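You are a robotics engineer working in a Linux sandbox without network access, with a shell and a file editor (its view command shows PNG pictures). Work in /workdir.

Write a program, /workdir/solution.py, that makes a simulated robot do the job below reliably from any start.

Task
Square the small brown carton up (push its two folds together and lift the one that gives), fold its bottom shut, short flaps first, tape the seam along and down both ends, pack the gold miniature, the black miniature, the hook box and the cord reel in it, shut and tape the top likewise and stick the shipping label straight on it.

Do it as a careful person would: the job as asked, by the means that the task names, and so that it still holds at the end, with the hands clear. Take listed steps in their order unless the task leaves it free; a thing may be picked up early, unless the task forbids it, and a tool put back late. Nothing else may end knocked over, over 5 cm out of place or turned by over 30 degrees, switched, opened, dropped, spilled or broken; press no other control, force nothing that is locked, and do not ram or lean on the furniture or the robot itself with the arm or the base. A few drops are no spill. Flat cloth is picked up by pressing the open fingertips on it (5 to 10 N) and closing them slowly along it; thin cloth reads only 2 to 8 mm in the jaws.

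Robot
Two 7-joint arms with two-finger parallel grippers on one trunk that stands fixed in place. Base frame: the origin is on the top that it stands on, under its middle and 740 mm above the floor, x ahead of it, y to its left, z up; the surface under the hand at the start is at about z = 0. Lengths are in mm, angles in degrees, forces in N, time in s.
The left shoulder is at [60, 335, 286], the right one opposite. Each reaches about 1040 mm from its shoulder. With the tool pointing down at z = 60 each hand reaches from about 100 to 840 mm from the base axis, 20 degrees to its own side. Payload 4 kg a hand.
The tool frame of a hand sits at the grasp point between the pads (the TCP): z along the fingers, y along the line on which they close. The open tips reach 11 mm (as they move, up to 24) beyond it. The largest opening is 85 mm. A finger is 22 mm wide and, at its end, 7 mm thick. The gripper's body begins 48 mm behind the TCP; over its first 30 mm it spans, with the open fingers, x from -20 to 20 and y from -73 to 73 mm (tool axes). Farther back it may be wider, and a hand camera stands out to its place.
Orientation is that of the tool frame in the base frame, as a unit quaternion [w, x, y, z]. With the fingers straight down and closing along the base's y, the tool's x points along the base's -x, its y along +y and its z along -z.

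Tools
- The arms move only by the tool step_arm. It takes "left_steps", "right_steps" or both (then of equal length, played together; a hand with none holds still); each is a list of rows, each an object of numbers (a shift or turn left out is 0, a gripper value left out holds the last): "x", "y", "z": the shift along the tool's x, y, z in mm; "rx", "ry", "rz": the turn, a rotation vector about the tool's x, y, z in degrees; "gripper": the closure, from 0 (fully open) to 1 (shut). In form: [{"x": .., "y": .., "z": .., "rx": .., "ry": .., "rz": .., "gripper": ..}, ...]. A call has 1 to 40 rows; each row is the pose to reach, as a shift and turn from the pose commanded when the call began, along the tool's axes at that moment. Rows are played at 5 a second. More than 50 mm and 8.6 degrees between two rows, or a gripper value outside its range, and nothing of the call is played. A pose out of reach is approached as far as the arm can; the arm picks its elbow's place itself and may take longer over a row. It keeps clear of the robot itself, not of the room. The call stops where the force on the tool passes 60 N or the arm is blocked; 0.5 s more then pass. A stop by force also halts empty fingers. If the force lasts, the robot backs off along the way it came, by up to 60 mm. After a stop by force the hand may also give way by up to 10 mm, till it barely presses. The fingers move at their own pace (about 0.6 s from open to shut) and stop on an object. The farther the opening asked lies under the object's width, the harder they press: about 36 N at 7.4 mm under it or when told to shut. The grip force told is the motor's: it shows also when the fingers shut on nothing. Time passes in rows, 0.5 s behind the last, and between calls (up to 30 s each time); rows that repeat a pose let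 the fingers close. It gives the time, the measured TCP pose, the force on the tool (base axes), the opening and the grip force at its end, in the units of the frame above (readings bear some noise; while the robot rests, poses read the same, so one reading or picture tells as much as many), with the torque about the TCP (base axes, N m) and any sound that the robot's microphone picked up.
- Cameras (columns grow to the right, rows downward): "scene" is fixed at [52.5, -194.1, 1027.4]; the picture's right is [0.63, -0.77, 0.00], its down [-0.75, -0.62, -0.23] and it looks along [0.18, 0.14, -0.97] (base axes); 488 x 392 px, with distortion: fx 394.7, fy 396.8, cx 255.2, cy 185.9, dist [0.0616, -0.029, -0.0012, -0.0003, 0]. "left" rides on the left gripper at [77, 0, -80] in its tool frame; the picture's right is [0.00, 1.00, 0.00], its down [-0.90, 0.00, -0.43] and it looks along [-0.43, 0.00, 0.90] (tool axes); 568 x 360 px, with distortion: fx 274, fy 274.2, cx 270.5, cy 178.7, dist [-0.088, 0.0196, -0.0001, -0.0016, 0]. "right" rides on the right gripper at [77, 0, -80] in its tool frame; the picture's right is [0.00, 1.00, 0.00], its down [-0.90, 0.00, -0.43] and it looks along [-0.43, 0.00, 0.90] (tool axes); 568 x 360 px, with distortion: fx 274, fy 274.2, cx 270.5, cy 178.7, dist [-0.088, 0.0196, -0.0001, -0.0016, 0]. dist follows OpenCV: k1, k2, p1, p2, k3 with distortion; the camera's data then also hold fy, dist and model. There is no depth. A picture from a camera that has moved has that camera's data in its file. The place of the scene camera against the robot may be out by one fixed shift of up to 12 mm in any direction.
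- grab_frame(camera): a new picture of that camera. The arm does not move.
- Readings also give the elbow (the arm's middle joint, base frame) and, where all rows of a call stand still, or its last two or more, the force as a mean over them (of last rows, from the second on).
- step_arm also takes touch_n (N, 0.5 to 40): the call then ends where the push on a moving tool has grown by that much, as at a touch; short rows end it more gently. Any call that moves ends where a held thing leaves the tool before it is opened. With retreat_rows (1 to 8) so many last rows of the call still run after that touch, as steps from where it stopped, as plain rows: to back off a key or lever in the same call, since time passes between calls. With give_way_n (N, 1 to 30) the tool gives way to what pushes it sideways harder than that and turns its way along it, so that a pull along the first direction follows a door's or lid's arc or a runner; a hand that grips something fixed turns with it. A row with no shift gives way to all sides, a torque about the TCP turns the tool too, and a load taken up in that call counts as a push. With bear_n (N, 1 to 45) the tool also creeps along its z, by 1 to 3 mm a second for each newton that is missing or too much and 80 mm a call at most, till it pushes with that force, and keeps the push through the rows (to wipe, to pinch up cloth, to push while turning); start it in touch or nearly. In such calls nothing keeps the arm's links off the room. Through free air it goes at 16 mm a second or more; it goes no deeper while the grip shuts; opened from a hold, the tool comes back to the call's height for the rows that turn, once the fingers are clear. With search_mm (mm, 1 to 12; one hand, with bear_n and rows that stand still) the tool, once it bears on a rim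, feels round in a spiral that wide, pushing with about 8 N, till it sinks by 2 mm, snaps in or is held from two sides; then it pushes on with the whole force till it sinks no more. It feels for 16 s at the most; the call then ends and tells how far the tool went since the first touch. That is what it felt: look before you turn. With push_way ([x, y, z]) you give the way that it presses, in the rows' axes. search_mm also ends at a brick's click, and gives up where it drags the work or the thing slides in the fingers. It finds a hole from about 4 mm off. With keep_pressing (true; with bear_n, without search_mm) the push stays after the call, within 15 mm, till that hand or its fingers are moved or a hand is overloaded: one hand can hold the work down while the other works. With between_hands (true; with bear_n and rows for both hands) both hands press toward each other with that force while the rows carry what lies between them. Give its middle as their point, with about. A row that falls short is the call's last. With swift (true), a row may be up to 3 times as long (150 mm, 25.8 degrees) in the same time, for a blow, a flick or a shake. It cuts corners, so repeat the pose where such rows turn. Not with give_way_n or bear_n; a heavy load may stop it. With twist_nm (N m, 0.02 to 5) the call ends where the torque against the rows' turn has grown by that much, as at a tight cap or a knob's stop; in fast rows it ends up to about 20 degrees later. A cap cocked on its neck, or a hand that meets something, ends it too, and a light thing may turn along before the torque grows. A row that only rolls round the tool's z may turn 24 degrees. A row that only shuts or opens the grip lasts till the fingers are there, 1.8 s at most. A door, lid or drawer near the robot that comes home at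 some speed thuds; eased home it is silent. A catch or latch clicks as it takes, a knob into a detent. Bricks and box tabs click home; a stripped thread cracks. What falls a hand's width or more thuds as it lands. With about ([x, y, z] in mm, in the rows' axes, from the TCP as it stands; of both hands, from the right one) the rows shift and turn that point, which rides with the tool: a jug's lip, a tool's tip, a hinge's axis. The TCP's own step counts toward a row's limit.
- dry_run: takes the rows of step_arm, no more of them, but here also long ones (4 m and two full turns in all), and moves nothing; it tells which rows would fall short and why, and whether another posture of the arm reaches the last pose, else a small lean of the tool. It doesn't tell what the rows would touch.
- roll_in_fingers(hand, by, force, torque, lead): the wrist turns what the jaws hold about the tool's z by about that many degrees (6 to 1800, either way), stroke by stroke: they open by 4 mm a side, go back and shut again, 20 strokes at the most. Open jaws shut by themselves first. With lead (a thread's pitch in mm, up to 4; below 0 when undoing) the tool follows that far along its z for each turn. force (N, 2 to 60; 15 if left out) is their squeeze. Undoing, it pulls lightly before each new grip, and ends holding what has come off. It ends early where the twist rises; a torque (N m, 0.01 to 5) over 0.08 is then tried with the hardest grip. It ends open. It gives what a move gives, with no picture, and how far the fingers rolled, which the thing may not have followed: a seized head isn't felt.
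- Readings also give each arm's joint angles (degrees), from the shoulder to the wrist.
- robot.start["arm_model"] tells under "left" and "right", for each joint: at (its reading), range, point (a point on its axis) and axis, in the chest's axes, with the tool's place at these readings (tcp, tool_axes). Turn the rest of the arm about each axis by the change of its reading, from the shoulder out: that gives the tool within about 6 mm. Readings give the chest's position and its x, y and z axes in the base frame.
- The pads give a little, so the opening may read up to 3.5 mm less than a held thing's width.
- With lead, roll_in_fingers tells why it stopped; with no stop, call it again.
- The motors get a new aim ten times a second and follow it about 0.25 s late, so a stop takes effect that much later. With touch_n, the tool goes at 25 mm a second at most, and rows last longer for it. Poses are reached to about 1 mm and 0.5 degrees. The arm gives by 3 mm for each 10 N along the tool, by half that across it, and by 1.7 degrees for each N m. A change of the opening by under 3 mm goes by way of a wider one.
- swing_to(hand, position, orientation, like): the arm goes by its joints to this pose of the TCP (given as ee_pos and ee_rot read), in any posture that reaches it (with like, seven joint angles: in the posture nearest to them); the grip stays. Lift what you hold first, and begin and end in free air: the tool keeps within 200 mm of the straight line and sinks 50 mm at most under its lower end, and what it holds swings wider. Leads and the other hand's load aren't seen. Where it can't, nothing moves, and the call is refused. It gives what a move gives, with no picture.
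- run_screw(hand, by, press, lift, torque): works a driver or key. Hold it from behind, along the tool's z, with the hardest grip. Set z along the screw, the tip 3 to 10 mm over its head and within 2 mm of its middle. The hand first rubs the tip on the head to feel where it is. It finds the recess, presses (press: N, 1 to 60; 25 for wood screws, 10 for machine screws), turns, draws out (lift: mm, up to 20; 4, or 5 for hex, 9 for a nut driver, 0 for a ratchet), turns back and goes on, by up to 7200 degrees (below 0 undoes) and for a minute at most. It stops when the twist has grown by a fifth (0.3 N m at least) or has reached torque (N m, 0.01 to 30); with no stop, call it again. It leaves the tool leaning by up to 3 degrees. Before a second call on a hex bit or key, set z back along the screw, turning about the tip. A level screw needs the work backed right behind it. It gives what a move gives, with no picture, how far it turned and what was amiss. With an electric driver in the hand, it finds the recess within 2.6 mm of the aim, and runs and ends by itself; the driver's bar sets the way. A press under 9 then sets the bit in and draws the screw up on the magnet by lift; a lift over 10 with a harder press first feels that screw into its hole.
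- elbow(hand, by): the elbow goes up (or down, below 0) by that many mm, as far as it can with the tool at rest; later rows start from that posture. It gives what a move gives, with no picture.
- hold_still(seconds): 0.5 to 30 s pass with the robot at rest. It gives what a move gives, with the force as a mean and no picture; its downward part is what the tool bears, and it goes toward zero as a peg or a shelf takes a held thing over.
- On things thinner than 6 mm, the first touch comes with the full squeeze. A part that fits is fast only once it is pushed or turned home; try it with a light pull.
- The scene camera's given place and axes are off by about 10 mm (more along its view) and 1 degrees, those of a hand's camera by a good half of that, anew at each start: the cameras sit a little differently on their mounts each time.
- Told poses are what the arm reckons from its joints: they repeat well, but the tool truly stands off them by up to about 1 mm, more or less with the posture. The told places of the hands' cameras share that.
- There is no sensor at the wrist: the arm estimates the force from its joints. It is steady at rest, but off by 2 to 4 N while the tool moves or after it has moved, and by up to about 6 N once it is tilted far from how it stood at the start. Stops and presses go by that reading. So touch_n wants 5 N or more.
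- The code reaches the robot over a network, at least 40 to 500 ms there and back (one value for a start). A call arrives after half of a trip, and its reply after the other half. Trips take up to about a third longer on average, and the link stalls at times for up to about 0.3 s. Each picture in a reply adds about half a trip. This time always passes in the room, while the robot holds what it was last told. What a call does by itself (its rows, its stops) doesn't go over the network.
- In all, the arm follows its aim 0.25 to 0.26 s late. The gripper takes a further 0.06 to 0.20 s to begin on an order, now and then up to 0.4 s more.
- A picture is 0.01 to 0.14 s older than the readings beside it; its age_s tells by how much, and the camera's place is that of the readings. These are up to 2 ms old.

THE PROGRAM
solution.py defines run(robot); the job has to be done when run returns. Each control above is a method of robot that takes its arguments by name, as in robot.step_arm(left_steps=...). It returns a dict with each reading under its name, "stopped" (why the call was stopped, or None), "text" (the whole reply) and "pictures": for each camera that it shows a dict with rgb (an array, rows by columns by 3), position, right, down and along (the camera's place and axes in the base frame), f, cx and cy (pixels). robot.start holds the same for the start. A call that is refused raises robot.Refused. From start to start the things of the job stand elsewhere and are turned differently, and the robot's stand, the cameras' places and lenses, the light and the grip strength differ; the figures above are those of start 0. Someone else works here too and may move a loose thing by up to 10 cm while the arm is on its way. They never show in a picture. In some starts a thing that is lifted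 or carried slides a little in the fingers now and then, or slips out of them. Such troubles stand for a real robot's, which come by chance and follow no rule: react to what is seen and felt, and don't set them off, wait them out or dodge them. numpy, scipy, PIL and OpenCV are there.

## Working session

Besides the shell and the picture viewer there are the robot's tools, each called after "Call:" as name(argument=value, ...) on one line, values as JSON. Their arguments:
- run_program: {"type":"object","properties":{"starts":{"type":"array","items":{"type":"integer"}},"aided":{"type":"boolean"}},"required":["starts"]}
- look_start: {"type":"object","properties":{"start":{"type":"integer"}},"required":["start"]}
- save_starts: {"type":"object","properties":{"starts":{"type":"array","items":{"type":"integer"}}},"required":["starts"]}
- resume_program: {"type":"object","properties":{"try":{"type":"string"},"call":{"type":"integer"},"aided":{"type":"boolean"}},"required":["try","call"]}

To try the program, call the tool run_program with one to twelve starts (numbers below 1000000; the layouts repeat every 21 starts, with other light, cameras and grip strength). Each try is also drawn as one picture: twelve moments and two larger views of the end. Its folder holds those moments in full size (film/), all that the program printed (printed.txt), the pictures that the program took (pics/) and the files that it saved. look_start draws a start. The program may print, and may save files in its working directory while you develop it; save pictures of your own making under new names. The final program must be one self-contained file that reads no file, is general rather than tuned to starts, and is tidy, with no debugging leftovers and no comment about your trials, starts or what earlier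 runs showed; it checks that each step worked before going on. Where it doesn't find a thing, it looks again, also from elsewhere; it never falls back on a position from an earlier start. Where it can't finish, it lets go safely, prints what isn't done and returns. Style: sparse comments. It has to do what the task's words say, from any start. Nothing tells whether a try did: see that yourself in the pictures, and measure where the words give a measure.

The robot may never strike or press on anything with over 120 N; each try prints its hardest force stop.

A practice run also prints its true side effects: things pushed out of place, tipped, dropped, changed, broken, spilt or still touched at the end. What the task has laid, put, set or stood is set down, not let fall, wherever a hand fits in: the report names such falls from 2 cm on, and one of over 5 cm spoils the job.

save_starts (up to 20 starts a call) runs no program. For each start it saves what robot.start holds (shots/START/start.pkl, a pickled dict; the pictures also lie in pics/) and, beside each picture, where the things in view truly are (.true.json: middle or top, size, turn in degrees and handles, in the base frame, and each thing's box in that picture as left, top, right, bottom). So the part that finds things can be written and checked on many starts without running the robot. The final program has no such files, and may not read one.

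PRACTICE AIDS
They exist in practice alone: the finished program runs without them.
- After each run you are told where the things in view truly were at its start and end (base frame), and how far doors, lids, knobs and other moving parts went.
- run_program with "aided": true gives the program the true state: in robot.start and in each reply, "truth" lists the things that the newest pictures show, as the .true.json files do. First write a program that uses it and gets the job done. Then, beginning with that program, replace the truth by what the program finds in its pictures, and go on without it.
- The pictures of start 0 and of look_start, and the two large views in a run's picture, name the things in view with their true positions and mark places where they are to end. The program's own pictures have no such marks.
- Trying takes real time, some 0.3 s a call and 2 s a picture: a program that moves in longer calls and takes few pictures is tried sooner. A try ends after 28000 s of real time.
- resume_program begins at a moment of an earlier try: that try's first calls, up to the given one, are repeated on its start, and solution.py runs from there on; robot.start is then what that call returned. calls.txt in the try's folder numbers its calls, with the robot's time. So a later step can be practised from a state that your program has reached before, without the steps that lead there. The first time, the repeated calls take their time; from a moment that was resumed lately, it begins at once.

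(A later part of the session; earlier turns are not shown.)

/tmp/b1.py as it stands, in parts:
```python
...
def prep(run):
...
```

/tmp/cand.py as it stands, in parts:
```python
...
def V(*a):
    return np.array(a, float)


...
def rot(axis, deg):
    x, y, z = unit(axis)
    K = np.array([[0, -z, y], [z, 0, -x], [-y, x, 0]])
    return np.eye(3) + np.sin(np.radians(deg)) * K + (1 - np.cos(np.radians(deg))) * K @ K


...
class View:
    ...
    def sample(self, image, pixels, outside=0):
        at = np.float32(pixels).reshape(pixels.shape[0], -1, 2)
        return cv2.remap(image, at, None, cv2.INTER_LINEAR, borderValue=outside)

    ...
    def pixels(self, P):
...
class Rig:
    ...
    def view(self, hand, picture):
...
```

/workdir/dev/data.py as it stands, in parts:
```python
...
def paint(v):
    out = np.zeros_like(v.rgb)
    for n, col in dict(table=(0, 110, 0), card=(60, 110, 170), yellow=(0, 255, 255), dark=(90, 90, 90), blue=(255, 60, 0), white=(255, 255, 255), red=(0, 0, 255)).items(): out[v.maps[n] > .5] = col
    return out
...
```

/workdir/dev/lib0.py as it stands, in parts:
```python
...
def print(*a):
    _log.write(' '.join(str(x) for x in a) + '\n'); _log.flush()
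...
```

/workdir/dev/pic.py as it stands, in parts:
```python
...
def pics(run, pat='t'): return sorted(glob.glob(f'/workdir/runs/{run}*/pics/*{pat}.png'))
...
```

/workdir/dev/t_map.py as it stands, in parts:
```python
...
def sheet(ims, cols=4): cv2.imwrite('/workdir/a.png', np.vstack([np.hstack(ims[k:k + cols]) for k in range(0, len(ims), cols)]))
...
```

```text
truly, at the start (base frame, mm): gold miniature middle [451.0, 199.0, 51.0], turned -78.0 degrees; small brown carton inside top [79.0, -102.0, 99.0], turned -96.0 degrees; black miniature middle [387.0, 186.0, 51.0], turned -78.0 degrees; hook box middle [242.0, 156.0, 24.0], turned -78.0 degrees; cord reel middle [319.0, 172.0, 30.0], turned -78.0 degrees; shipping label middle [307.0, -312.0, 75.0], turned -97.0 degrees; carton leaflet middle [549.0, -187.0, 133.0], turned -96.0 degrees; label feeder middle [333.0, -315.0, 38.0], turned -97.0 degrees; order board middle [343.0, 177.0, 6.0], turned -78.0 degrees; small brown carton left top flap middle [220.0, -101.0, 9.0], turned to 0.0 degrees (shut 90.0, open 0.0); small brown carton front top flap middle [222.0, -116.0, 2.0], turned to 0.0 degrees (shut 90.0, open 0.0); small brown carton back top flap middle [202.0, -305.0, 12.0], turned to 0.0 degrees (shut 90.0, open 0.0); small brown carton left wall middle [125.0, -91.0, 9.0], turned to 2.0 degrees (shut 90.0, open 0.0); blue team shirt middle [654.0, 221.0, 31.0], its own corners (two of the hem, then the upper outer ends) [[686.0, 232.0, 9.0], [660.0, 239.0, 1.0], [596.0, 307.0, 1.0], [681.0, 121.0, 2.0]], the middle of its top edge [610.0, 204.0, 2.0], 21% lying open
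truly, at the end (base frame, mm): small brown carton middle [132.0, -101.0, 52.0], turned 90.0 degrees; shipping label middle [181.0, -99.0, 105.0], turned 180.0 degrees; small brown carton left top flap middle [228.0, -161.0, 99.0], turned to 89.8 degrees (shut 90.0, open 0.0); small brown carton left wall middle [230.0, -209.0, 52.0], turned to 88.0 degrees (shut 90.0, open 0.0); small brown carton back top flap middle [278.0, -94.0, 103.0], turned to 90.0 degrees (shut 90.0, open 0.0); small brown carton front top flap middle [181.0, -101.0, 103.0], turned to 90.1 degrees (shut 90.0, open 0.0); label feeder middle [333.0, -315.0, 38.0], turned -97.0 degrees; small brown carton back wall middle [326.0, -94.0, 52.0], turned to 92.0 degrees (shut 90.0, open 0.0); small brown carton right top flap middle [230.0, -34.0, 99.0], turned to 89.8 degrees (shut 90.0, open 0.0); red tape gun middle [155.0, -472.0, 29.0], turned 10.0 degrees; carton leaflet middle [549.0, -187.0, 133.0], turned -96.0 degrees; small brown carton right wall middle [229.0, 14.0, 52.0], turned to 88.0 degrees (shut 90.0, open 0.0); order board middle [343.0, 177.0, 6.0], turned -78.0 degrees
truly, parts that move: small brown carton left top flap turns from 90 (shut) to 0 (open) degrees: 0 at the start, 0 to 93.9 on the way, 89.8 at the end; small brown carton front top flap turns from 90 (shut) to 0 (open) degrees: 0 at the start, -0.2 to 90.3 on the way, 90.1 at the end; small brown carton back top flap turns from 90 (shut) to 0 (open) degrees: 0 at the start, -5.9 to 90.2 on the way, 90 at the end; small brown carton left wall turns from 90 (shut) to 0 (open) degrees: 2 at the start, 2 to 134 on the way, 88 at the end; small brown carton back wall turns from 90 (shut) to 0 (open) degrees: 178 at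 the start, 46 to 178 on the way, 92 at the end; small brown carton back bottom flap turns from 90 (shut) to 0 (open) degrees: 0 at the start, -0.8 to 90.2 on the way, 90 at the end; small brown carton left bottom flap turns from 90 (shut) to 0 (open) degrees: 0 at the start, 0 to 94.4 on the way, 89.8 at the end; small brown carton front bottom flap turns from 90 (shut) to 0 (open) degrees: 0 at the start, -4.6 to 90.2 on the way, 90 at the end

start 126: the program ran to its end; ended at 406 s after 153 calls; force stops 0; side effects: none; picture: runs/072_start126/film.png
truly, at the start (base frame, mm): gold miniature middle [44.0, 195.0, 51.0], turned 89.0 degrees; small brown carton inside top [88.0, -98.0, 99.0], turned -98.0 degrees; black miniature middle [109.0, 194.0, 51.0], turned 89.0 degrees; hook box middle [257.0, 192.0, 24.0], turned 89.0 degrees; cord reel middle [178.0, 193.0, 30.0], turned 89.0 degrees; shipping label middle [313.0, -312.0, 75.0], turned -86.0 degrees; carton leaflet middle [583.0, -137.0, 133.0], turned -88.0 degrees; label feeder middle [338.0, -310.0, 38.0], turned -86.0 degrees; small brown carton left top flap middle [229.0, -102.0, 9.0], turned to 0.0 degrees (shut 90.0, open 0.0); small brown carton front top flap middle [230.0, -117.0, 2.0], turned to 0.0 degrees (shut 90.0, open 0.0); blue team shirt middle [654.0, 221.0, 31.0], its own corners (two of the hem, then the upper outer ends) [[686.0, 232.0, 9.0], [660.0, 239.0, 1.0], [596.0, 307.0, 1.0], [681.0, 121.0, 2.0]], the middle of its top edge [610.0, 204.0, 2.0], 21% lying open; small brown carton back top flap middle [205.0, -306.0, 12.0], turned to 0.0 degrees (shut 90.0, open 0.0); order board middle [154.0, 194.0, 6.0], turned 89.0 degrees; small brown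 carton left wall middle [134.0, -89.0, 9.0], turned to 2.0 degrees (shut 90.0, open 0.0)
truly, at the end (base frame, mm): small brown carton middle [486.0, -132.0, 147.0], turned 92.0 degrees; gold miniature middle [44.0, 195.0, 51.0], turned 89.0 degrees; small brown carton inside top [389.0, -136.0, 191.0], turned 92.0 degrees; black miniature middle [109.0, 194.0, 51.0], turned 89.0 degrees; hook box middle [257.0, 192.0, 24.0], turned 89.0 degrees; cord reel middle [178.0, 193.0, 30.0], turned 89.0 degrees; shipping label middle [313.0, -312.0, 75.0], turned -86.0 degrees; small brown carton front bottom flap middle [454.0, -134.0, 234.0], turned to 40.9 degrees (shut 90.0, open 0.0); small brown carton back bottom flap middle [292.0, -134.0, 245.0], turned to -0.5 degrees (shut 90.0, open 0.0); small brown carton left bottom flap middle [393.0, -197.0, 194.0], turned to 88.8 degrees (shut 90.0, open 0.0); small brown carton right bottom flap middle [385.0, -69.0, 198.0], turned to 84.6 degrees (shut 90.0, open 0.0); small brown carton back wall middle [292.0, -134.0, 147.0], turned to 92.0 degrees (shut 90.0, open 0.0); small brown carton left wall middle [393.0, -245.0, 147.0], turned to 88.0 degrees (shut 90.0, open 0.0); small brown carton right wall middle [384.0, -21.0, 147.0], turned to 88.0 degrees (shut 90.0, open 0.0); small brown carton front top flap middle [485.0, -132.0, 48.0], turned to 0.8 degrees (shut 90.0, open 0.0); small brown carton back top flap middle [293.0, -134.0, 48.0], turned to 0.9 degrees (shut 90.0, open 0.0)
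truly, parts that move: small brown carton left top flap turns from 90 (shut) to 0 (open) degrees: 0 at the start, 0 to 0.1 on the way, 0.1 at the end; small brown carton front top flap turns from 90 (shut) to 0 (open) degrees: 0 at the start, -0.3 to 1.4 on the way, 0.8 at the end; small brown carton back top flap turns from 90 (shut) to 0 (open) degrees: 0 at the start, -1.8 to 7.5 on the way, 0.9 at the end; small brown carton left wall turns from 90 (shut) to 0 (open) degrees: 2 at the start, 2 to 135 on the way, 88 at the end; small brown carton back wall turns from 90 (shut) to 0 (open) degrees: 178 at the start, 45 to 178 on the way, 92 at the end; small brown carton back bottom flap turns from 90 (shut) to 0 (open) degrees: 0 at the start, -0.9 to 10.4 on the way, -0.5 at the end; small brown carton left bottom flap turns from 90 (shut) to 0 (open) degrees: 0 at the start, 0 to 93.9 on the way, 88.8 at the end; small brown carton front bottom flap turns from 90 (shut) to 0 (open) degrees: 0 at the start, -5 to 87.4 on the way, 40.9 at the end
Stopped: the carton wasn't found. Not done: shut and tape the bottom, turn it over, pack it, shut and tape the top, stick the label on.

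start 127: the program ran to its end; ended at 1045 s after 388 calls; force stops 0; side effects: none; picture: runs/072_start127/film.png
truly, at the start (base frame, mm): small brown carton middle [163.0, -64.0, 2.0], turned -99.0 degrees; gold miniature middle [495.0, 265.0, 51.0], turned -71.0 degrees; small brown carton inside top [119.0, -57.0, 99.0], turned -99.0 degrees; black miniature middle [434.0, 243.0, 51.0], turned -71.0 degrees; hook box middle [294.0, 194.0, 24.0], turned -71.0 degrees; cord reel middle [368.0, 220.0, 30.0], turned -71.0 degrees; shipping label middle [323.0, -316.0, 75.0], turned -99.0 degrees; carton leaflet middle [578.0, -121.0, 133.0], turned -85.0 degrees; label feeder middle [349.0, -320.0, 38.0], turned -99.0 degrees; small brown carton left top flap middle [260.0, -64.0, 9.0], turned to 0.0 degrees (shut 90.0, open 0.0); small brown carton front top flap middle [261.0, -80.0, 2.0], turned to 0.0 degrees (shut 90.0, open 0.0); small brown carton back top flap middle [231.0, -267.0, 12.0], turned to 0.0 degrees (shut 90.0, open 0.0); order board middle [391.0, 228.0, 6.0], turned -71.0 degrees; small brown carton left wall middle [166.0, -49.0, 9.0], turned to 2.0 degrees (shut 90.0, open 0.0); small brown carton back wall middle [133.0, -252.0, 12.0], turned to 178.0 degrees (shut 90.0, open 0.0)
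truly, at the end (base frame, mm): small brown carton middle [133.0, -103.0, 52.0], turned 89.0 degrees; shipping label middle [182.0, -105.0, 105.0], turned 179.0 degrees; small brown carton left top flap middle [227.0, -165.0, 99.0], turned to 89.8 degrees (shut 90.0, open 0.0); small brown carton left wall middle [228.0, -213.0, 52.0], turned to 88.0 degrees (shut 90.0, open 0.0); small brown carton back top flap middle [278.0, -99.0, 103.0], turned to 90.0 degrees (shut 90.0, open 0.0); small brown carton front top flap middle [181.0, -104.0, 103.0], turned to 90.1 degrees (shut 90.0, open 0.0); label feeder middle [349.0, -320.0, 38.0], turned -99.0 degrees; small brown carton back wall middle [326.0, -100.0, 52.0], turned to 92.0 degrees (shut 90.0, open 0.0); small brown carton right top flap middle [232.0, -38.0, 99.0], turned to 89.8 degrees (shut 90.0, open 0.0); red tape gun middle [178.0, -499.0, 29.0], turned 6.0 degrees; small brown carton right wall middle [231.0, 10.0, 52.0], turned to 88.0 degrees (shut 90.0, open 0.0); order board middle [391.0, 228.0, 6.0], turned -71.0 degrees; carton leaflet middle [578.0, -121.0, 133.0], turned -85.0 degrees
truly, parts that move: small brown carton left top flap turns from 90 (shut) to 0 (open) degrees: 0 at the start, 0 to 93.7 on the way, 89.8 at the end; small brown carton front top flap turns from 90 (shut) to 0 (open) degrees: 0 at the start, -0.2 to 90.3 on the way, 90.1 at the end; small brown carton back top flap turns from 90 (shut) to 0 (open) degrees: 0 at the start, -5.8 to 90.2 on the way, 90 at the end; small brown carton left wall turns from 90 (shut) to 0 (open) degrees: 2 at the start, 2 to 135 on the way, 88 at the end; small brown carton back wall turns from 90 (shut) to 0 (open) degrees: 178 at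 the start, 45 to 178 on the way, 92 at the end; small brown carton back bottom flap turns from 90 (shut) to 0 (open) degrees: 0 at the start, -0.9 to 90.2 on the way, 90 at the end; small brown carton left bottom flap turns from 90 (shut) to 0 (open) degrees: 0 at the start, 0 to 94.5 on the way, 89.8 at the end; small brown carton front bottom flap turns from 90 (shut) to 0 (open) degrees: 0 at the start, -4.8 to 90.2 on the way, 90 at the end

start 128: the program ran to its end; ended at 1038 s after 392 calls; force stops 0; side effects: none; picture: runs/072_start128/film.png
truly, at the start (base frame, mm): gold miniature middle [409.0, 155.0, 51.0], turned -95.0 degrees; small brown carton inside top [108.0, -86.0, 99.0], turned -100.0 degrees; black miniature middle [344.0, 161.0, 51.0], turned -95.0 degrees; hook box middle [197.0, 175.0, 24.0], turned -95.0 degrees; cord reel middle [275.0, 168.0, 30.0], turned -95.0 degrees; shipping label middle [323.0, -306.0, 75.0], turned -92.0 degrees; carton leaflet middle [559.0, -202.0, 133.0], turned -97.0 degrees; label feeder middle [349.0, -307.0, 38.0], turned -92.0 degrees; small brown carton left top flap middle [248.0, -95.0, 9.0], turned to 0.0 degrees (shut 90.0, open 0.0); order board middle [299.0, 165.0, 6.0], turned -95.0 degrees; small brown carton front top flap middle [249.0, -110.0, 2.0], turned to 0.0 degrees (shut 90.0, open 0.0); blue team shirt middle [654.0, 221.0, 31.0], its own corners (two of the hem, then the upper outer ends) [[686.0, 232.0, 9.0], [660.0, 239.0, 1.0], [596.0, 307.0, 1.0], [681.0, 121.0, 2.0]], the middle of its top edge [610.0, 204.0, 2.0], 21% lying open; small brown carton back top flap middle [217.0, -297.0, 12.0], turned to 0.0 degrees (shut 90.0, open 0.0); small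 brown carton left wall middle [154.0, -79.0, 9.0], turned to 2.0 degrees (shut 90.0, open 0.0)
truly, at the end (base frame, mm): small brown carton middle [135.0, -94.0, 52.0], turned 88.0 degrees; shipping label middle [185.0, -94.0, 105.0], turned 178.0 degrees; small brown carton left top flap middle [228.0, -158.0, 99.0], turned to 89.8 degrees (shut 90.0, open 0.0); small brown carton left wall middle [228.0, -207.0, 52.0], turned to 88.0 degrees (shut 90.0, open 0.0); small brown carton back top flap middle [281.0, -94.0, 103.0], turned to 90.0 degrees (shut 90.0, open 0.0); small brown carton front top flap middle [184.0, -96.0, 103.0], turned to 90.1 degrees (shut 90.0, open 0.0); label feeder middle [349.0, -307.0, 38.0], turned -92.0 degrees; small brown carton back wall middle [329.0, -95.0, 52.0], turned to 92.0 degrees (shut 90.0, open 0.0); small brown carton right top flap middle [236.0, -31.0, 99.0], turned to 89.8 degrees (shut 90.0, open 0.0); red tape gun middle [188.0, -490.0, 29.0], turned 9.0 degrees; carton leaflet middle [559.0, -202.0, 133.0], turned -97.0 degrees; small brown carton right wall middle [237.0, 17.0, 52.0], turned to 88.0 degrees (shut 90.0, open 0.0); order board middle [299.0, 165.0, 6.0], turned -96.0 degrees
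truly, parts that move: small brown carton left top flap turns from 90 (shut) to 0 (open) degrees: 0 at the start, 0 to 93.9 on the way, 89.8 at the end; small brown carton front top flap turns from 90 (shut) to 0 (open) degrees: 0 at the start, -0.1 to 90.3 on the way, 90.1 at the end; small brown carton back top flap turns from 90 (shut) to 0 (open) degrees: 0 at the start, -4.1 to 90.2 on the way, 90 at the end; small brown carton left wall turns from 90 (shut) to 0 (open) degrees: 2 at the start, 2 to 133.9 on the way, 88 at the end; small brown carton back wall turns from 90 (shut) to 0 (open) degrees: 178 at the start, 46.1 to 178 on the way, 92 at the end; small brown carton back bottom flap turns from 90 (shut) to 0 (open) degrees: 0 at the start, -1.2 to 90.3 on the way, 90 at the end; small brown carton left bottom flap turns from 90 (shut) to 0 (open) degrees: 0 at the start, 0 to 94 on the way, 89.8 at the end; small brown carton right top flap turns from 90 (shut) to 0 (open) degrees: -0 at the start, -0 to 94.3 on the way, 89.8 at the end

start 129: the program ran to its end; ended at 1043 s after 410 calls; force stops 0; side effects: parcel board was pushed out of place; picture: runs/072_start129/film.png
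truly, at the start (base frame, mm): small brown carton middle [164.0, -89.0, 2.0], turned -121.0 degrees; gold miniature middle [233.0, 102.0, 51.0], turned -180.0 degrees; small brown carton inside top [126.0, -66.0, 99.0], turned -121.0 degrees; black miniature middle [232.0, 167.0, 51.0], turned -180.0 degrees; hook box middle [231.0, 315.0, 24.0], turned -180.0 degrees; cord reel middle [232.0, 236.0, 30.0], turned -180.0 degrees; shipping label middle [323.0, -329.0, 75.0], turned -88.0 degrees; carton leaflet middle [575.0, -177.0, 133.0], turned -82.0 degrees; label feeder middle [349.0, -328.0, 38.0], turned -88.0 degrees; small brown carton left top flap middle [253.0, -125.0, 9.0], turned to 0.0 degrees (shut 90.0, open 0.0); small brown carton front top flap middle [249.0, -140.0, 2.0], turned to 0.0 degrees (shut 90.0, open 0.0); small brown carton left wall middle [172.0, -76.0, 9.0], turned to 2.0 degrees (shut 90.0, open 0.0); order board middle [232.0, 212.0, 6.0], turned -180.0 degrees; blue team shirt middle [654.0, 221.0, 31.0], its own corners (two of the hem, then the upper outer ends) [[686.0, 232.0, 9.0], [660.0, 239.0, 1.0], [596.0, 307.0, 1.0], [681.0, 121.0, 2.0]], the middle of its top edge [610.0, 204.0, 2.0], 21% lying open
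truly, at the end (base frame, mm): small brown carton middle [137.0, -101.0, 52.0], turned 90.0 degrees; gold miniature middle [281.0, 204.0, 51.0], turned 174.0 degrees; small brown carton inside top [234.0, -102.0, 8.0], turned 90.0 degrees; black miniature middle [242.0, 271.0, 51.0], turned 174.0 degrees; hook box middle [257.0, 419.0, 24.0], turned 174.0 degrees; cord reel middle [249.0, 340.0, 30.0], turned 174.0 degrees; shipping label middle [323.0, -329.0, 75.0], turned -88.0 degrees; small brown carton left top flap middle [233.0, -210.0, 147.0], turned to 0.2 degrees (shut 90.0, open 0.0); small brown carton right top flap middle [234.0, 13.0, 147.0], turned to 0.4 degrees (shut 90.0, open 0.0); label feeder middle [349.0, -328.0, 38.0], turned -88.0 degrees; small brown carton back top flap middle [330.0, -96.0, 151.0], turned to 0.7 degrees (shut 90.0, open 0.0); small brown carton left wall middle [233.0, -210.0, 52.0], turned to 88.0 degrees (shut 90.0, open 0.0); small brown carton right wall middle [235.0, 13.0, 52.0], turned to 88.0 degrees (shut 90.0, open 0.0); red tape gun middle [145.0, -529.0, 29.0], turned -6.0 degrees; small brown carton front top flap middle [138.0, -101.0, 151.0], turned to 0.8 degrees (shut 90.0, open 0.0); order board middle [248.0, 316.0, 6.0], turned 174.0 degrees
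truly, parts that move: small brown carton left top flap turns from 90 (shut) to 0 (open) degrees: 0 at the start, 0 to 0.2 on the way, 0.2 at the end; small brown carton front top flap turns from 90 (shut) to 0 (open) degrees: 0 at the start, -0.4 to 7.6 on the way, 0.8 at the end; small brown carton left wall turns from 90 (shut) to 0 (open) degrees: 2 at the start, 2 to 134.8 on the way, 88 at the end; small brown carton back top flap turns from 90 (shut) to 0 (open) degrees: 0 at the start, -0.4 to 4.8 on the way, 0.7 at the end; small brown carton back wall turns from 90 (shut) to 0 (open) degrees: 178 at the start, 45.2 to 178 on the way, 92 at the end; small brown carton left bottom flap turns from 90 (shut) to 0 (open) degrees: 0 at the start, 0 to 93.9 on the way, 89.8 at the end; small brown carton front bottom flap turns from 90 (shut) to 0 (open) degrees: 0 at the start, -4.4 to 90.2 on the way, 90.1 at the end; small brown carton right top flap turns from 90 (shut) to 0 (open) degrees: -0 at the start, -0 to 0.5 on the way, 0.4 at the end
the carton isn't between the hands
the gold miniature isn't where it was
the gold miniature had to be drawn into the open
the gold miniature had to be drawn into the open
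the gold miniature had to be drawn into the open
the gold miniature had to be drawn into the open
the gold miniature had to be drawn into the open
the gold miniature had to be drawn into the open
the gold miniature had to be drawn into the open
Stopped: the gold miniature couldn't be packed. Not done: pack it, shut and tape the top, stick the label on.

start 130: the program ran to its end; ended at 1038 s after 390 calls; force stops 0; side effects: none; picture: runs/072_start130/film.png
truly, at the start (base frame, mm): gold miniature middle [329.0, 290.0, 51.0], turned -14.0 degrees; small brown carton inside top [112.0, -97.0, 99.0], turned -93.0 degrees; black miniature middle [314.0, 227.0, 51.0], turned -14.0 degrees; hook box middle [279.0, 83.0, 24.0], turned -14.0 degrees; cord reel middle [298.0, 160.0, 30.0], turned -14.0 degrees; shipping label middle [339.0, -307.0, 75.0], turned -91.0 degrees; carton leaflet middle [583.0, -163.0, 133.0], turned -87.0 degrees; label feeder middle [365.0, -308.0, 38.0], turned -91.0 degrees; order board middle [304.0, 183.0, 6.0], turned -14.0 degrees; blue team shirt middle [654.0, 221.0, 31.0], its own corners (two of the hem, then the upper outer ends) [[686.0, 232.0, 9.0], [660.0, 239.0, 1.0], [596.0, 307.0, 1.0], [681.0, 121.0, 2.0]], the middle of its top edge [610.0, 204.0, 2.0], 21% lying open; small brown carton back top flap middle [246.0, -294.0, 12.0], turned to 0.0 degrees (shut 90.0, open 0.0); small brown carton front top flap middle [255.0, -105.0, 2.0], turned to 0.0 degrees (shut 90.0, open 0.0); small brown carton left top flap middle [252.0, -89.0, 9.0], turned to 0.0 degrees (shut 90.0, open 0.0); small brown carton back wall middle [147.0, -289.0, 12.0], turned to 178.0 degrees (shut 90.0, open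 0.0); red tape gun middle [181.0, -483.0, 29.0], turned 6.0 degrees
truly, at the end (base frame, mm): small brown carton middle [142.0, -100.0, 52.0], turned 87.0 degrees; shipping label middle [192.0, -104.0, 105.0], turned 177.0 degrees; small brown carton left top flap middle [234.0, -165.0, 99.0], turned to 89.8 degrees (shut 90.0, open 0.0); small brown carton left wall middle [233.0, -213.0, 52.0], turned to 88.0 degrees (shut 90.0, open 0.0); small brown carton back top flap middle [288.0, -101.0, 103.0], turned to 90.0 degrees (shut 90.0, open 0.0); small brown carton front top flap middle [190.0, -102.0, 103.0], turned to 90.1 degrees (shut 90.0, open 0.0); label feeder middle [365.0, -308.0, 38.0], turned -91.0 degrees; small brown carton back wall middle [336.0, -104.0, 52.0], turned to 92.0 degrees (shut 90.0, open 0.0); small brown carton right top flap middle [244.0, -38.0, 99.0], turned to 89.8 degrees (shut 90.0, open 0.0); red tape gun middle [177.0, -478.0, 29.0], turned 12.0 degrees; small brown carton right wall middle [245.0, 10.0, 52.0], turned to 88.0 degrees (shut 90.0, open 0.0); carton leaflet middle [583.0, -163.0, 133.0], turned -87.0 degrees; order board middle [304.0, 184.0, 6.0], turned -14.0 degrees
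truly, parts that move: small brown carton back top flap turns from 90 (shut) to 0 (open) degrees: 0 at the start, -4 to 90.2 on the way, 90 at the end; small brown carton front top flap turns from 90 (shut) to 0 (open) degrees: 0 at the start, 0 to 90.3 on the way, 90.1 at the end; small brown carton left top flap turns from 90 (shut) to 0 (open) degrees: 0 at the start, 0 to 93.7 on the way, 89.8 at the end; small brown carton back wall turns from 90 (shut) to 0 (open) degrees: 178 at the start, 46.4 to 178 on the way, 92 at the end; small brown carton back bottom flap turns from 90 (shut) to 0 (open) degrees: 0 at the start, -1.1 to 90.3 on the way, 90 at the end; small brown carton left wall turns from 90 (shut) to 0 (open) degrees: 2 at the start, 2 to 133.6 on the way, 88 at the end; small brown carton left bottom flap turns from 90 (shut) to 0 (open) degrees: 0 at the start, 0 to 94 on the way, 89.8 at the end; small brown carton right top flap turns from 90 (shut) to 0 (open) degrees: -0 at the start, -0 to 94.4 on the way, 89.8 at the end
```

```bash
cd /workdir; cp /tmp/solution_068.py solution.py; for s in 124 126 129; do ls runs/072_start$s/pics | wc -l; done; head -5 runs/072_start126/calls.txt; tail -42 runs/072_start126/calls.txt | cut -c1-170
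```

```text
104
70
168
1 0.8 s step_arm
2 8.0 s swing_to
3 18.2 s swing_to
4 18.3 s grab_frame
5 20.5 s swing_to
112 282.3 s grab_frame
113 284.9 s swing_to
114 286.8 s swing_to
115 288.7 s step_arm
116 290.3 s step_arm
117 295.8 s step_arm
118 298.2 s step_arm
119 301.2 s swing_to
120 302.4 s swing_to
121 304.1 s step_arm
122 308.1 s step_arm
123 309.7 s step_arm
124 312.2 s swing_to
125 313.8 s step_arm
126 319.3 s step_arm
127 321.3 s step_arm
128 324.0 s step_arm
129 329.2 s step_arm
130 333.3 s step_arm
131 335.1 s step_arm
132 336.6 s swing_to
133 338.5 s step_arm
134 338.6 s grab_frame
135 342.7 s swing_to
136 342.9 s grab_frame
137 360.6 s swing_to
138 361.9 s swing_to
139 362.1 s grab_frame
140 367.9 s swing_to
141 369.1 s swing_to
142 369.3 s grab_frame
143 376.0 s swing_to
144 376.2 s grab_frame
145 384.6 s swing_to
146 384.8 s grab_frame
147 392.4 s swing_to
148 394.0 s swing_to
149 394.1 s grab_frame
150 400.8 s step_arm
151 402.8 s step_arm
152 404.1 s step_arm
153 406.0 s step_arm
```

View /workdir/runs/072_start126/film.png

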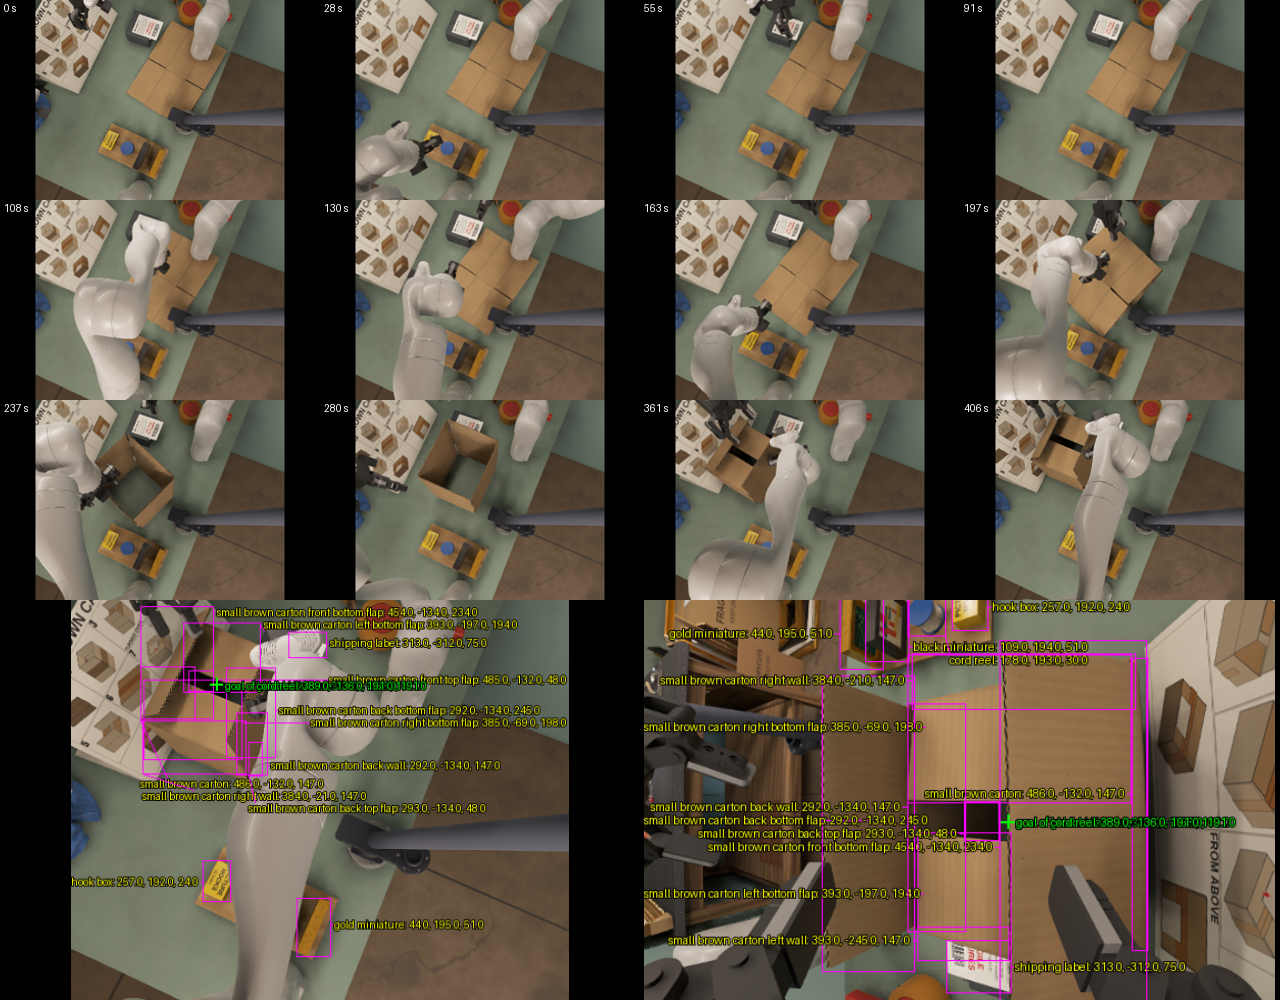

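```bash
cd /workdir; ls runs/072_start126/pics/*.png | tail -12; ls runs/072_start126/ runs/072_start126/film; python3 - <<'E'
import glob,cv2,numpy as np
fs=sorted(glob.glob('/workdir/runs/072_start126/pics/*.png'))[-10:-4]
im=[cv2.imread(f) for f in fs]
cv2.imwrite('/tmp/a.png',np.vstack([np.hstack(im[:3]),np.hstack(im[3:6])]))
E
```

```text
runs/072_start126/pics/083_right.png
runs/072_start126/pics/090_left.png
runs/072_start126/pics/091_right.png
runs/072_start126/pics/136_left.png
runs/072_start126/pics/141_right.png
runs/072_start126/pics/166_right.png
runs/072_start126/pics/168_right.png
runs/072_start126/pics/172_right.png
runs/072_start126/pics/175_right.png
runs/072_start126/pics/177_right.png
runs/072_start126/pics/180_right.png
runs/072_start126/pics/183_right.png
runs/072_start126/:
calls.txt
film
film.png
pics
printed.txt
solution.py

runs/072_start126/film:
00_0s.png
01_28s.png
02_55s.png
03_91s.png
04_108s.png
05_130s.png
06_163s.png
07_197s.png
08_237s.png
09_280s.png
10_361s.png
11_406s.png
```

View /tmp/a.png

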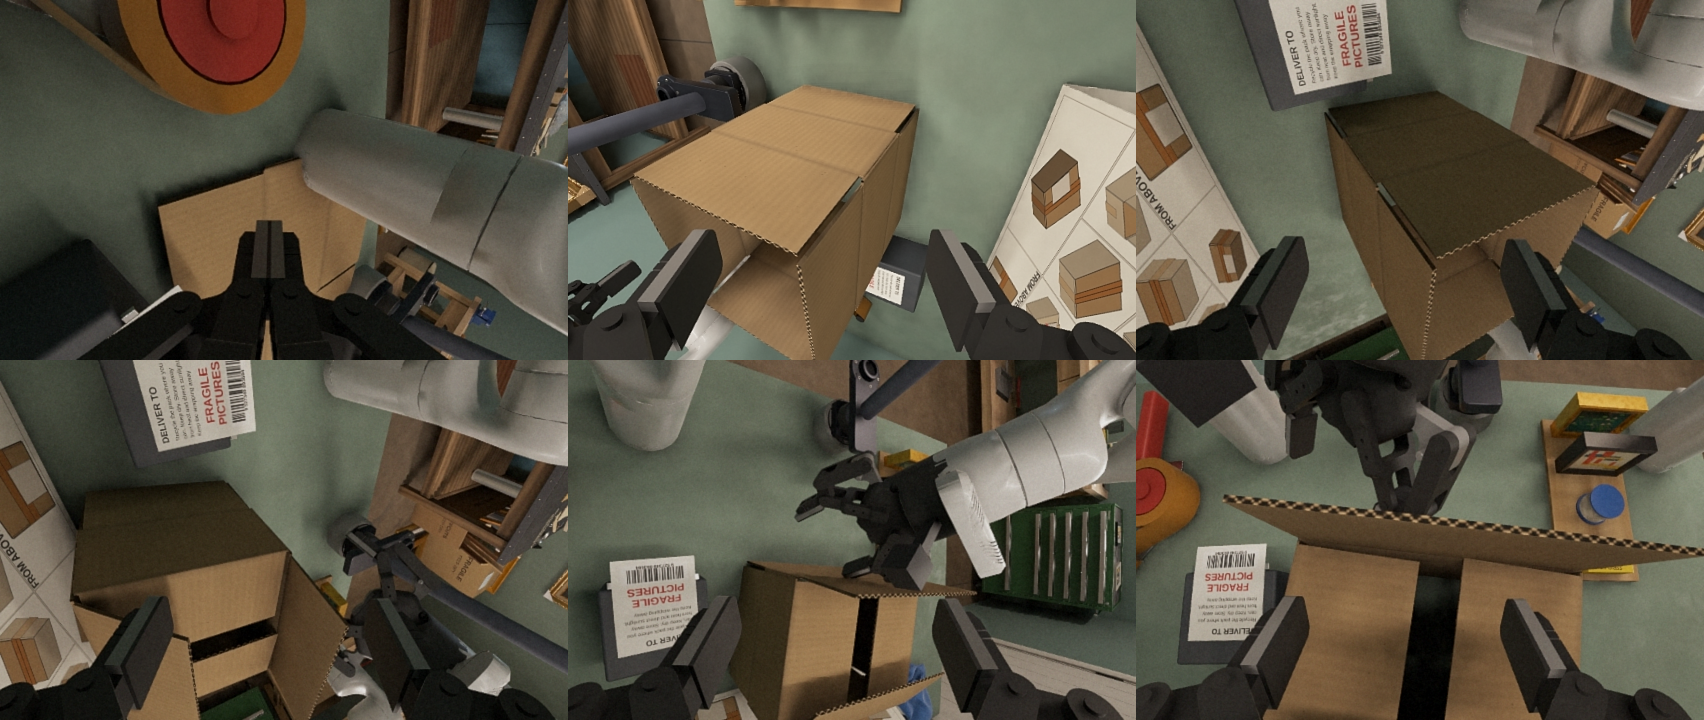

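View /workdir/runs/072_start129/film.png

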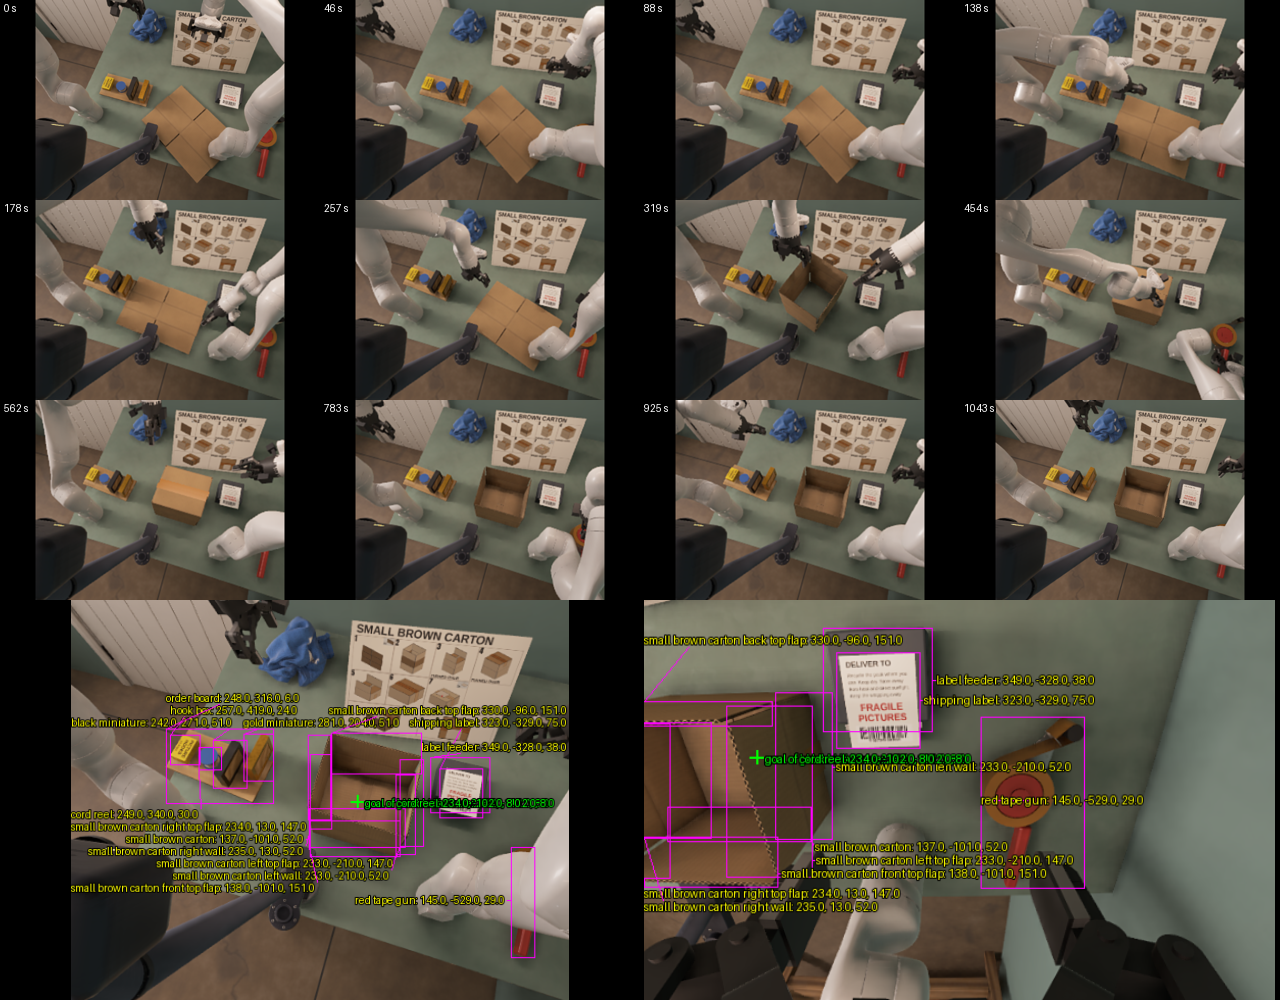

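```bash
cd /workdir; cat dev/data.py; cat /tmp/b1.py; ls runs/072_start124/pics/*.png | xargs -n1 basename | tr '\n' ' '; python3 - <<'E'
import glob,cv2,numpy as np
fs=sorted(glob.glob('/workdir/runs/072_start124/pics/*.png'))
fs=[f for f in fs if 'scene' not in f]
k=len(fs)-19
im=[cv2.imread(f) for f in (fs[k:k+4]+fs[k+10:k+12])]
print(fs[k:k+4],fs[k+10:k+12])
cv2.imwrite('/tmp/a.png',np.vstack([np.hstack(im[:3]),np.hstack(im[3:6])]))
E
```

```text
import sys, json, glob, os, time, numpy as np, cv2
np.set_printoptions(precision=1, suppress=True, linewidth=170)
exec(''.join(open(f'/workdir/src/{p}.py').read() for p in ('p0', 'p1', 'p2')))
def load(f, mounts):
    d = json.load(open(f[:-4] + '.json')); d['rgb'] = cv2.imread(f)[:, :, ::-1].copy(); h = 'left' if 'left' in f else 'right'
    v = View(d, mounts[h]); v.name = os.path.basename(f)[:-4]; v.hand = h
    p, R = v.told; Rt = R @ np.array([[0, 1, 0], [-.903, 0, -.43], [-.43, 0, .903]]); v.tool = p - Rt @ CAMERA, Rt
    b = placed(hand_balls(85)[:19], *v.tool); b[:, 3] += 4; v.hide(b)
    for y in (-330, 330): v.hide(np.array([(60, y, z, 55) for z in range(60, 330, 30)]))
    return v
def run_views(d, mounts=None):
    mounts = mounts or {h: np.zeros(6) for h in HANDS}
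    return [load(f, mounts) for f in sorted(glob.glob(d + '/pics/*t.png'))], mounts
from lay import carton
def ready(d):
    m = {h: V(*x) for h, x in json.load(open(d + '/mounts.json')).items()}; vs, _ = run_views(d, m)
    for h in HANDS:
        t = table_colour([v for v in vs if v.hand == h])
        for v in vs:
            if v.hand == h: v.sort_colours(t)
    return vs, json.load(open(d + '/truth.json'))
def paint(v):
    out = np.zeros_like(v.rgb)
    for n, col in dict(table=(0, 110, 0), card=(60, 110, 170), yellow=(0, 255, 255), dark=(90, 90, 90), blue=(255, 60, 0), white=(255, 255, 255), red=(0, 0, 255)).items(): out[v.maps[n] > .5] = col
    return out
def sheet(ims, cols, sc=1., out='/workdir/m0.png'):
    ims = [cv2.resize(np.ascontiguousarray(i), None, fx=sc, fy=sc, interpolation=cv2.INTER_AREA if sc < 1 else cv2.INTER_CUBIC) for i in ims]
    while len(ims) % cols: ims.append(ims[0] * 0)
    cv2.imwrite(out, np.vstack([np.hstack(ims[i:i + cols]) for i in range(0, len(ims), cols)]))
def draw(v, P, im=None, col=(255, 0, 255)):
    im = np.ascontiguousarray(v.rgb[..., ::-1]) if im is None else im
    for u in v.pixels(np.asarray(P, float)).reshape(-1, 2): cv2.circle(im, tuple(np.int32(np.clip(u, -999, 999) * 16).tolist()), 12, col, -1, cv2.LINE_AA, 4)
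    return im
exec(open('/workdir/dev/pic.py').read())
def prep(run):
    d=glob.glob(f'/workdir/runs/{run}*')[0]
    if os.path.exists(d+'/prep.pkl'): return pickle.load(open(d+'/prep.pkl','rb'))
    m={h:np.zeros(6) for h in HANDS}
    fs=sorted(glob.glob(d+'/pics/*t.png'))[:10]
    vs=[load(f,m) for f in fs]; calibrate(vs,list(m.values()))
    st=(None,dict(mounts=m,table={h:table_colour([v for v in vs if v.hand==h]) for h in HANDS}))
    pickle.dump(st,open(d+'/prep.pkl','wb')); return st
000_left.png 000_right.png 000_scene.png 008_left.png 011_left.png 016_left.png 018_left.png 022_right.png 026_right.png 032_right.png 034_right.png 038_right.png 046_left.png 047_right.png 054_left.png 056_right.png 062_left.png 063_right.png 110_left.png 114_right.png 140_right.png 142_right.png 149_right.png 154_right.png 164_right.png 194_right.png 205_left.png 208_right.png 210_right.png 247_left.png 252_right.png 255_left.png 270_left.png 288_right.png 296_left.png 299_left.png 301_left.png 304_left.png 306_left.png 309_left.png 312_left.png 314_left.png 316_left.png 318_left.png 320_left.png 323_left.png 327_right.png 330_right.png 332_right.png 334_right.png 336_right.png 339_right.png ['/workdir/runs/072_start124/pics/288_right.png', '/workdir/runs/072_start124/pics/296_left.png', '/workdir/runs/072_start124/pics/299_left.png', '/workdir/runs/072_start124/pics/301_left.png'] ['/workdir/runs/072_start124/pics/318_left.png', '/workdir/runs/072_start124/pics/320_left.png']
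```

View /tmp/a.png

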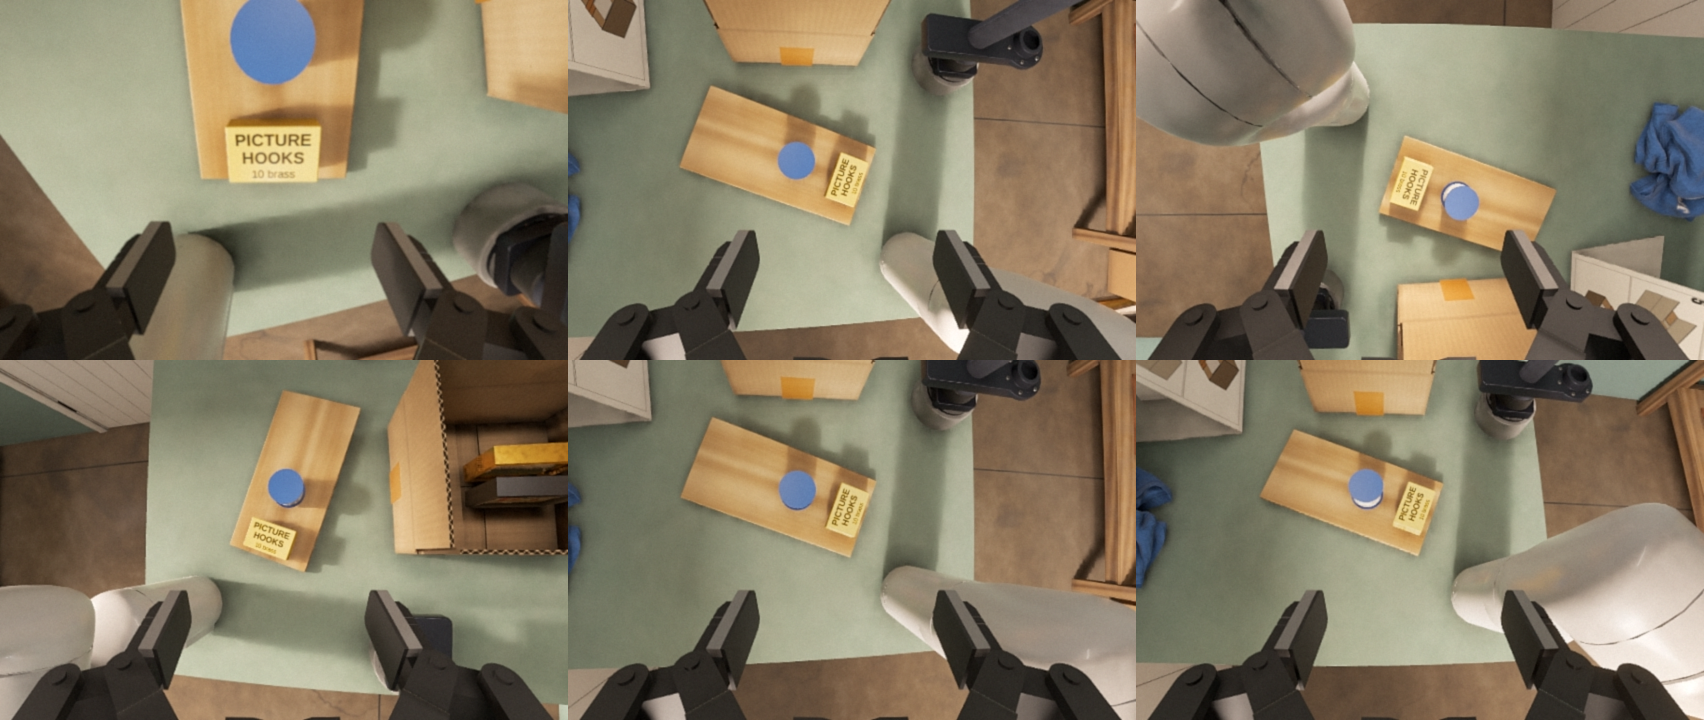

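```bash
cd /workdir; cat > /tmp/e1.py <<'E'
exec(open('/tmp/b1.py').read())
run='072_start124'; st=prep(run)
fs=pics(run); vs=[view(f,st) for f in fs if os.path.basename(f)[:3] in ('008','288','296','299','301','320')]
sheet([paint(v) for v in vs],3,.8,'/tmp/a.png')
def stats(v,P):
    px=v.pixels(P); return [np.percentile(v.sample(t,px),[20,50,80]).round(2).tolist() for t in v.tint], np.median(v.sample(np.float32(v.rgb),px).reshape(-1,3),0)
g=np.stack(np.meshgrid(np.linspace(-30,30,20),np.linspace(-18,18,12),[0]),-1)[:,:,0]
for v in vs: print(v.name,'hook',stats(v,V(167,196,37)+g@rot(Z,-110).T),'board',stats(v,V(330,140,11)+g@rot(Z,-110).T))
print(st[1]['table'], {h:np.exp(t) for h,t in st[1]['table'].items()})
E
python3 /tmp/e1.py
```

```text
008_left hook ([[0.12, 0.14, 0.16], [-0.25, -0.2, -0.17]], array([231.5, 206.2, 137.9], dtype=float32)) board ([[0.31, 0.33, 0.35], [-0.26, -0.23, -0.21]], array([133.3,  95. ,  59.7], dtype=float32))
288_right hook ([[0.13, 0.14, 0.18], [-0.27, -0.2, -0.15]], array([238.4, 216.2, 143.1], dtype=float32)) board ([[0.0, 0.0, 0.0], [0.0, 0.0, 0.0]], array([0., 0., 0.], dtype=float32))
296_left hook ([[0.13, 0.15, 0.17], [-0.37, -0.29, -0.22]], array([228.3, 201.3, 125. ], dtype=float32)) board ([[0.21, 0.23, 0.27], [-0.26, -0.22, -0.18]], array([207.8, 168.6, 111.1], dtype=float32))
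299_left hook ([[0.12, 0.14, 0.16], [-0.26, -0.2, -0.16]], array([235.6, 209.6, 143. ], dtype=float32)) board ([[0.21, 0.24, 0.27], [-0.27, -0.23, -0.19]], array([214.9, 173.8, 113. ], dtype=float32))
301_left hook ([[0.13, 0.15, 0.18], [-0.39, -0.29, -0.23]], array([230.1, 203.5, 124.5], dtype=float32)) board ([[0.22, 0.24, 0.28], [-0.28, -0.23, -0.2]], array([203. , 163.4, 106.4], dtype=float32))
320_left hook ([[0.13, 0.15, 0.17], [-0.37, -0.27, -0.21]], array([223. , 198.3, 127.8], dtype=float32)) board ([[0.22, 0.24, 0.27], [-0.27, -0.23, -0.2]], array([198.3, 159.8, 104. ], dtype=float32))
{'left': array([4.9, 4.9, 4.7], dtype=float32), 'right': array([4.8, 4.8, 4.6], dtype=float32)} {'left': array([134.4, 138. , 114.4], dtype=float32), 'right': array([116.2, 121.2, 100.4], dtype=float32)}
```

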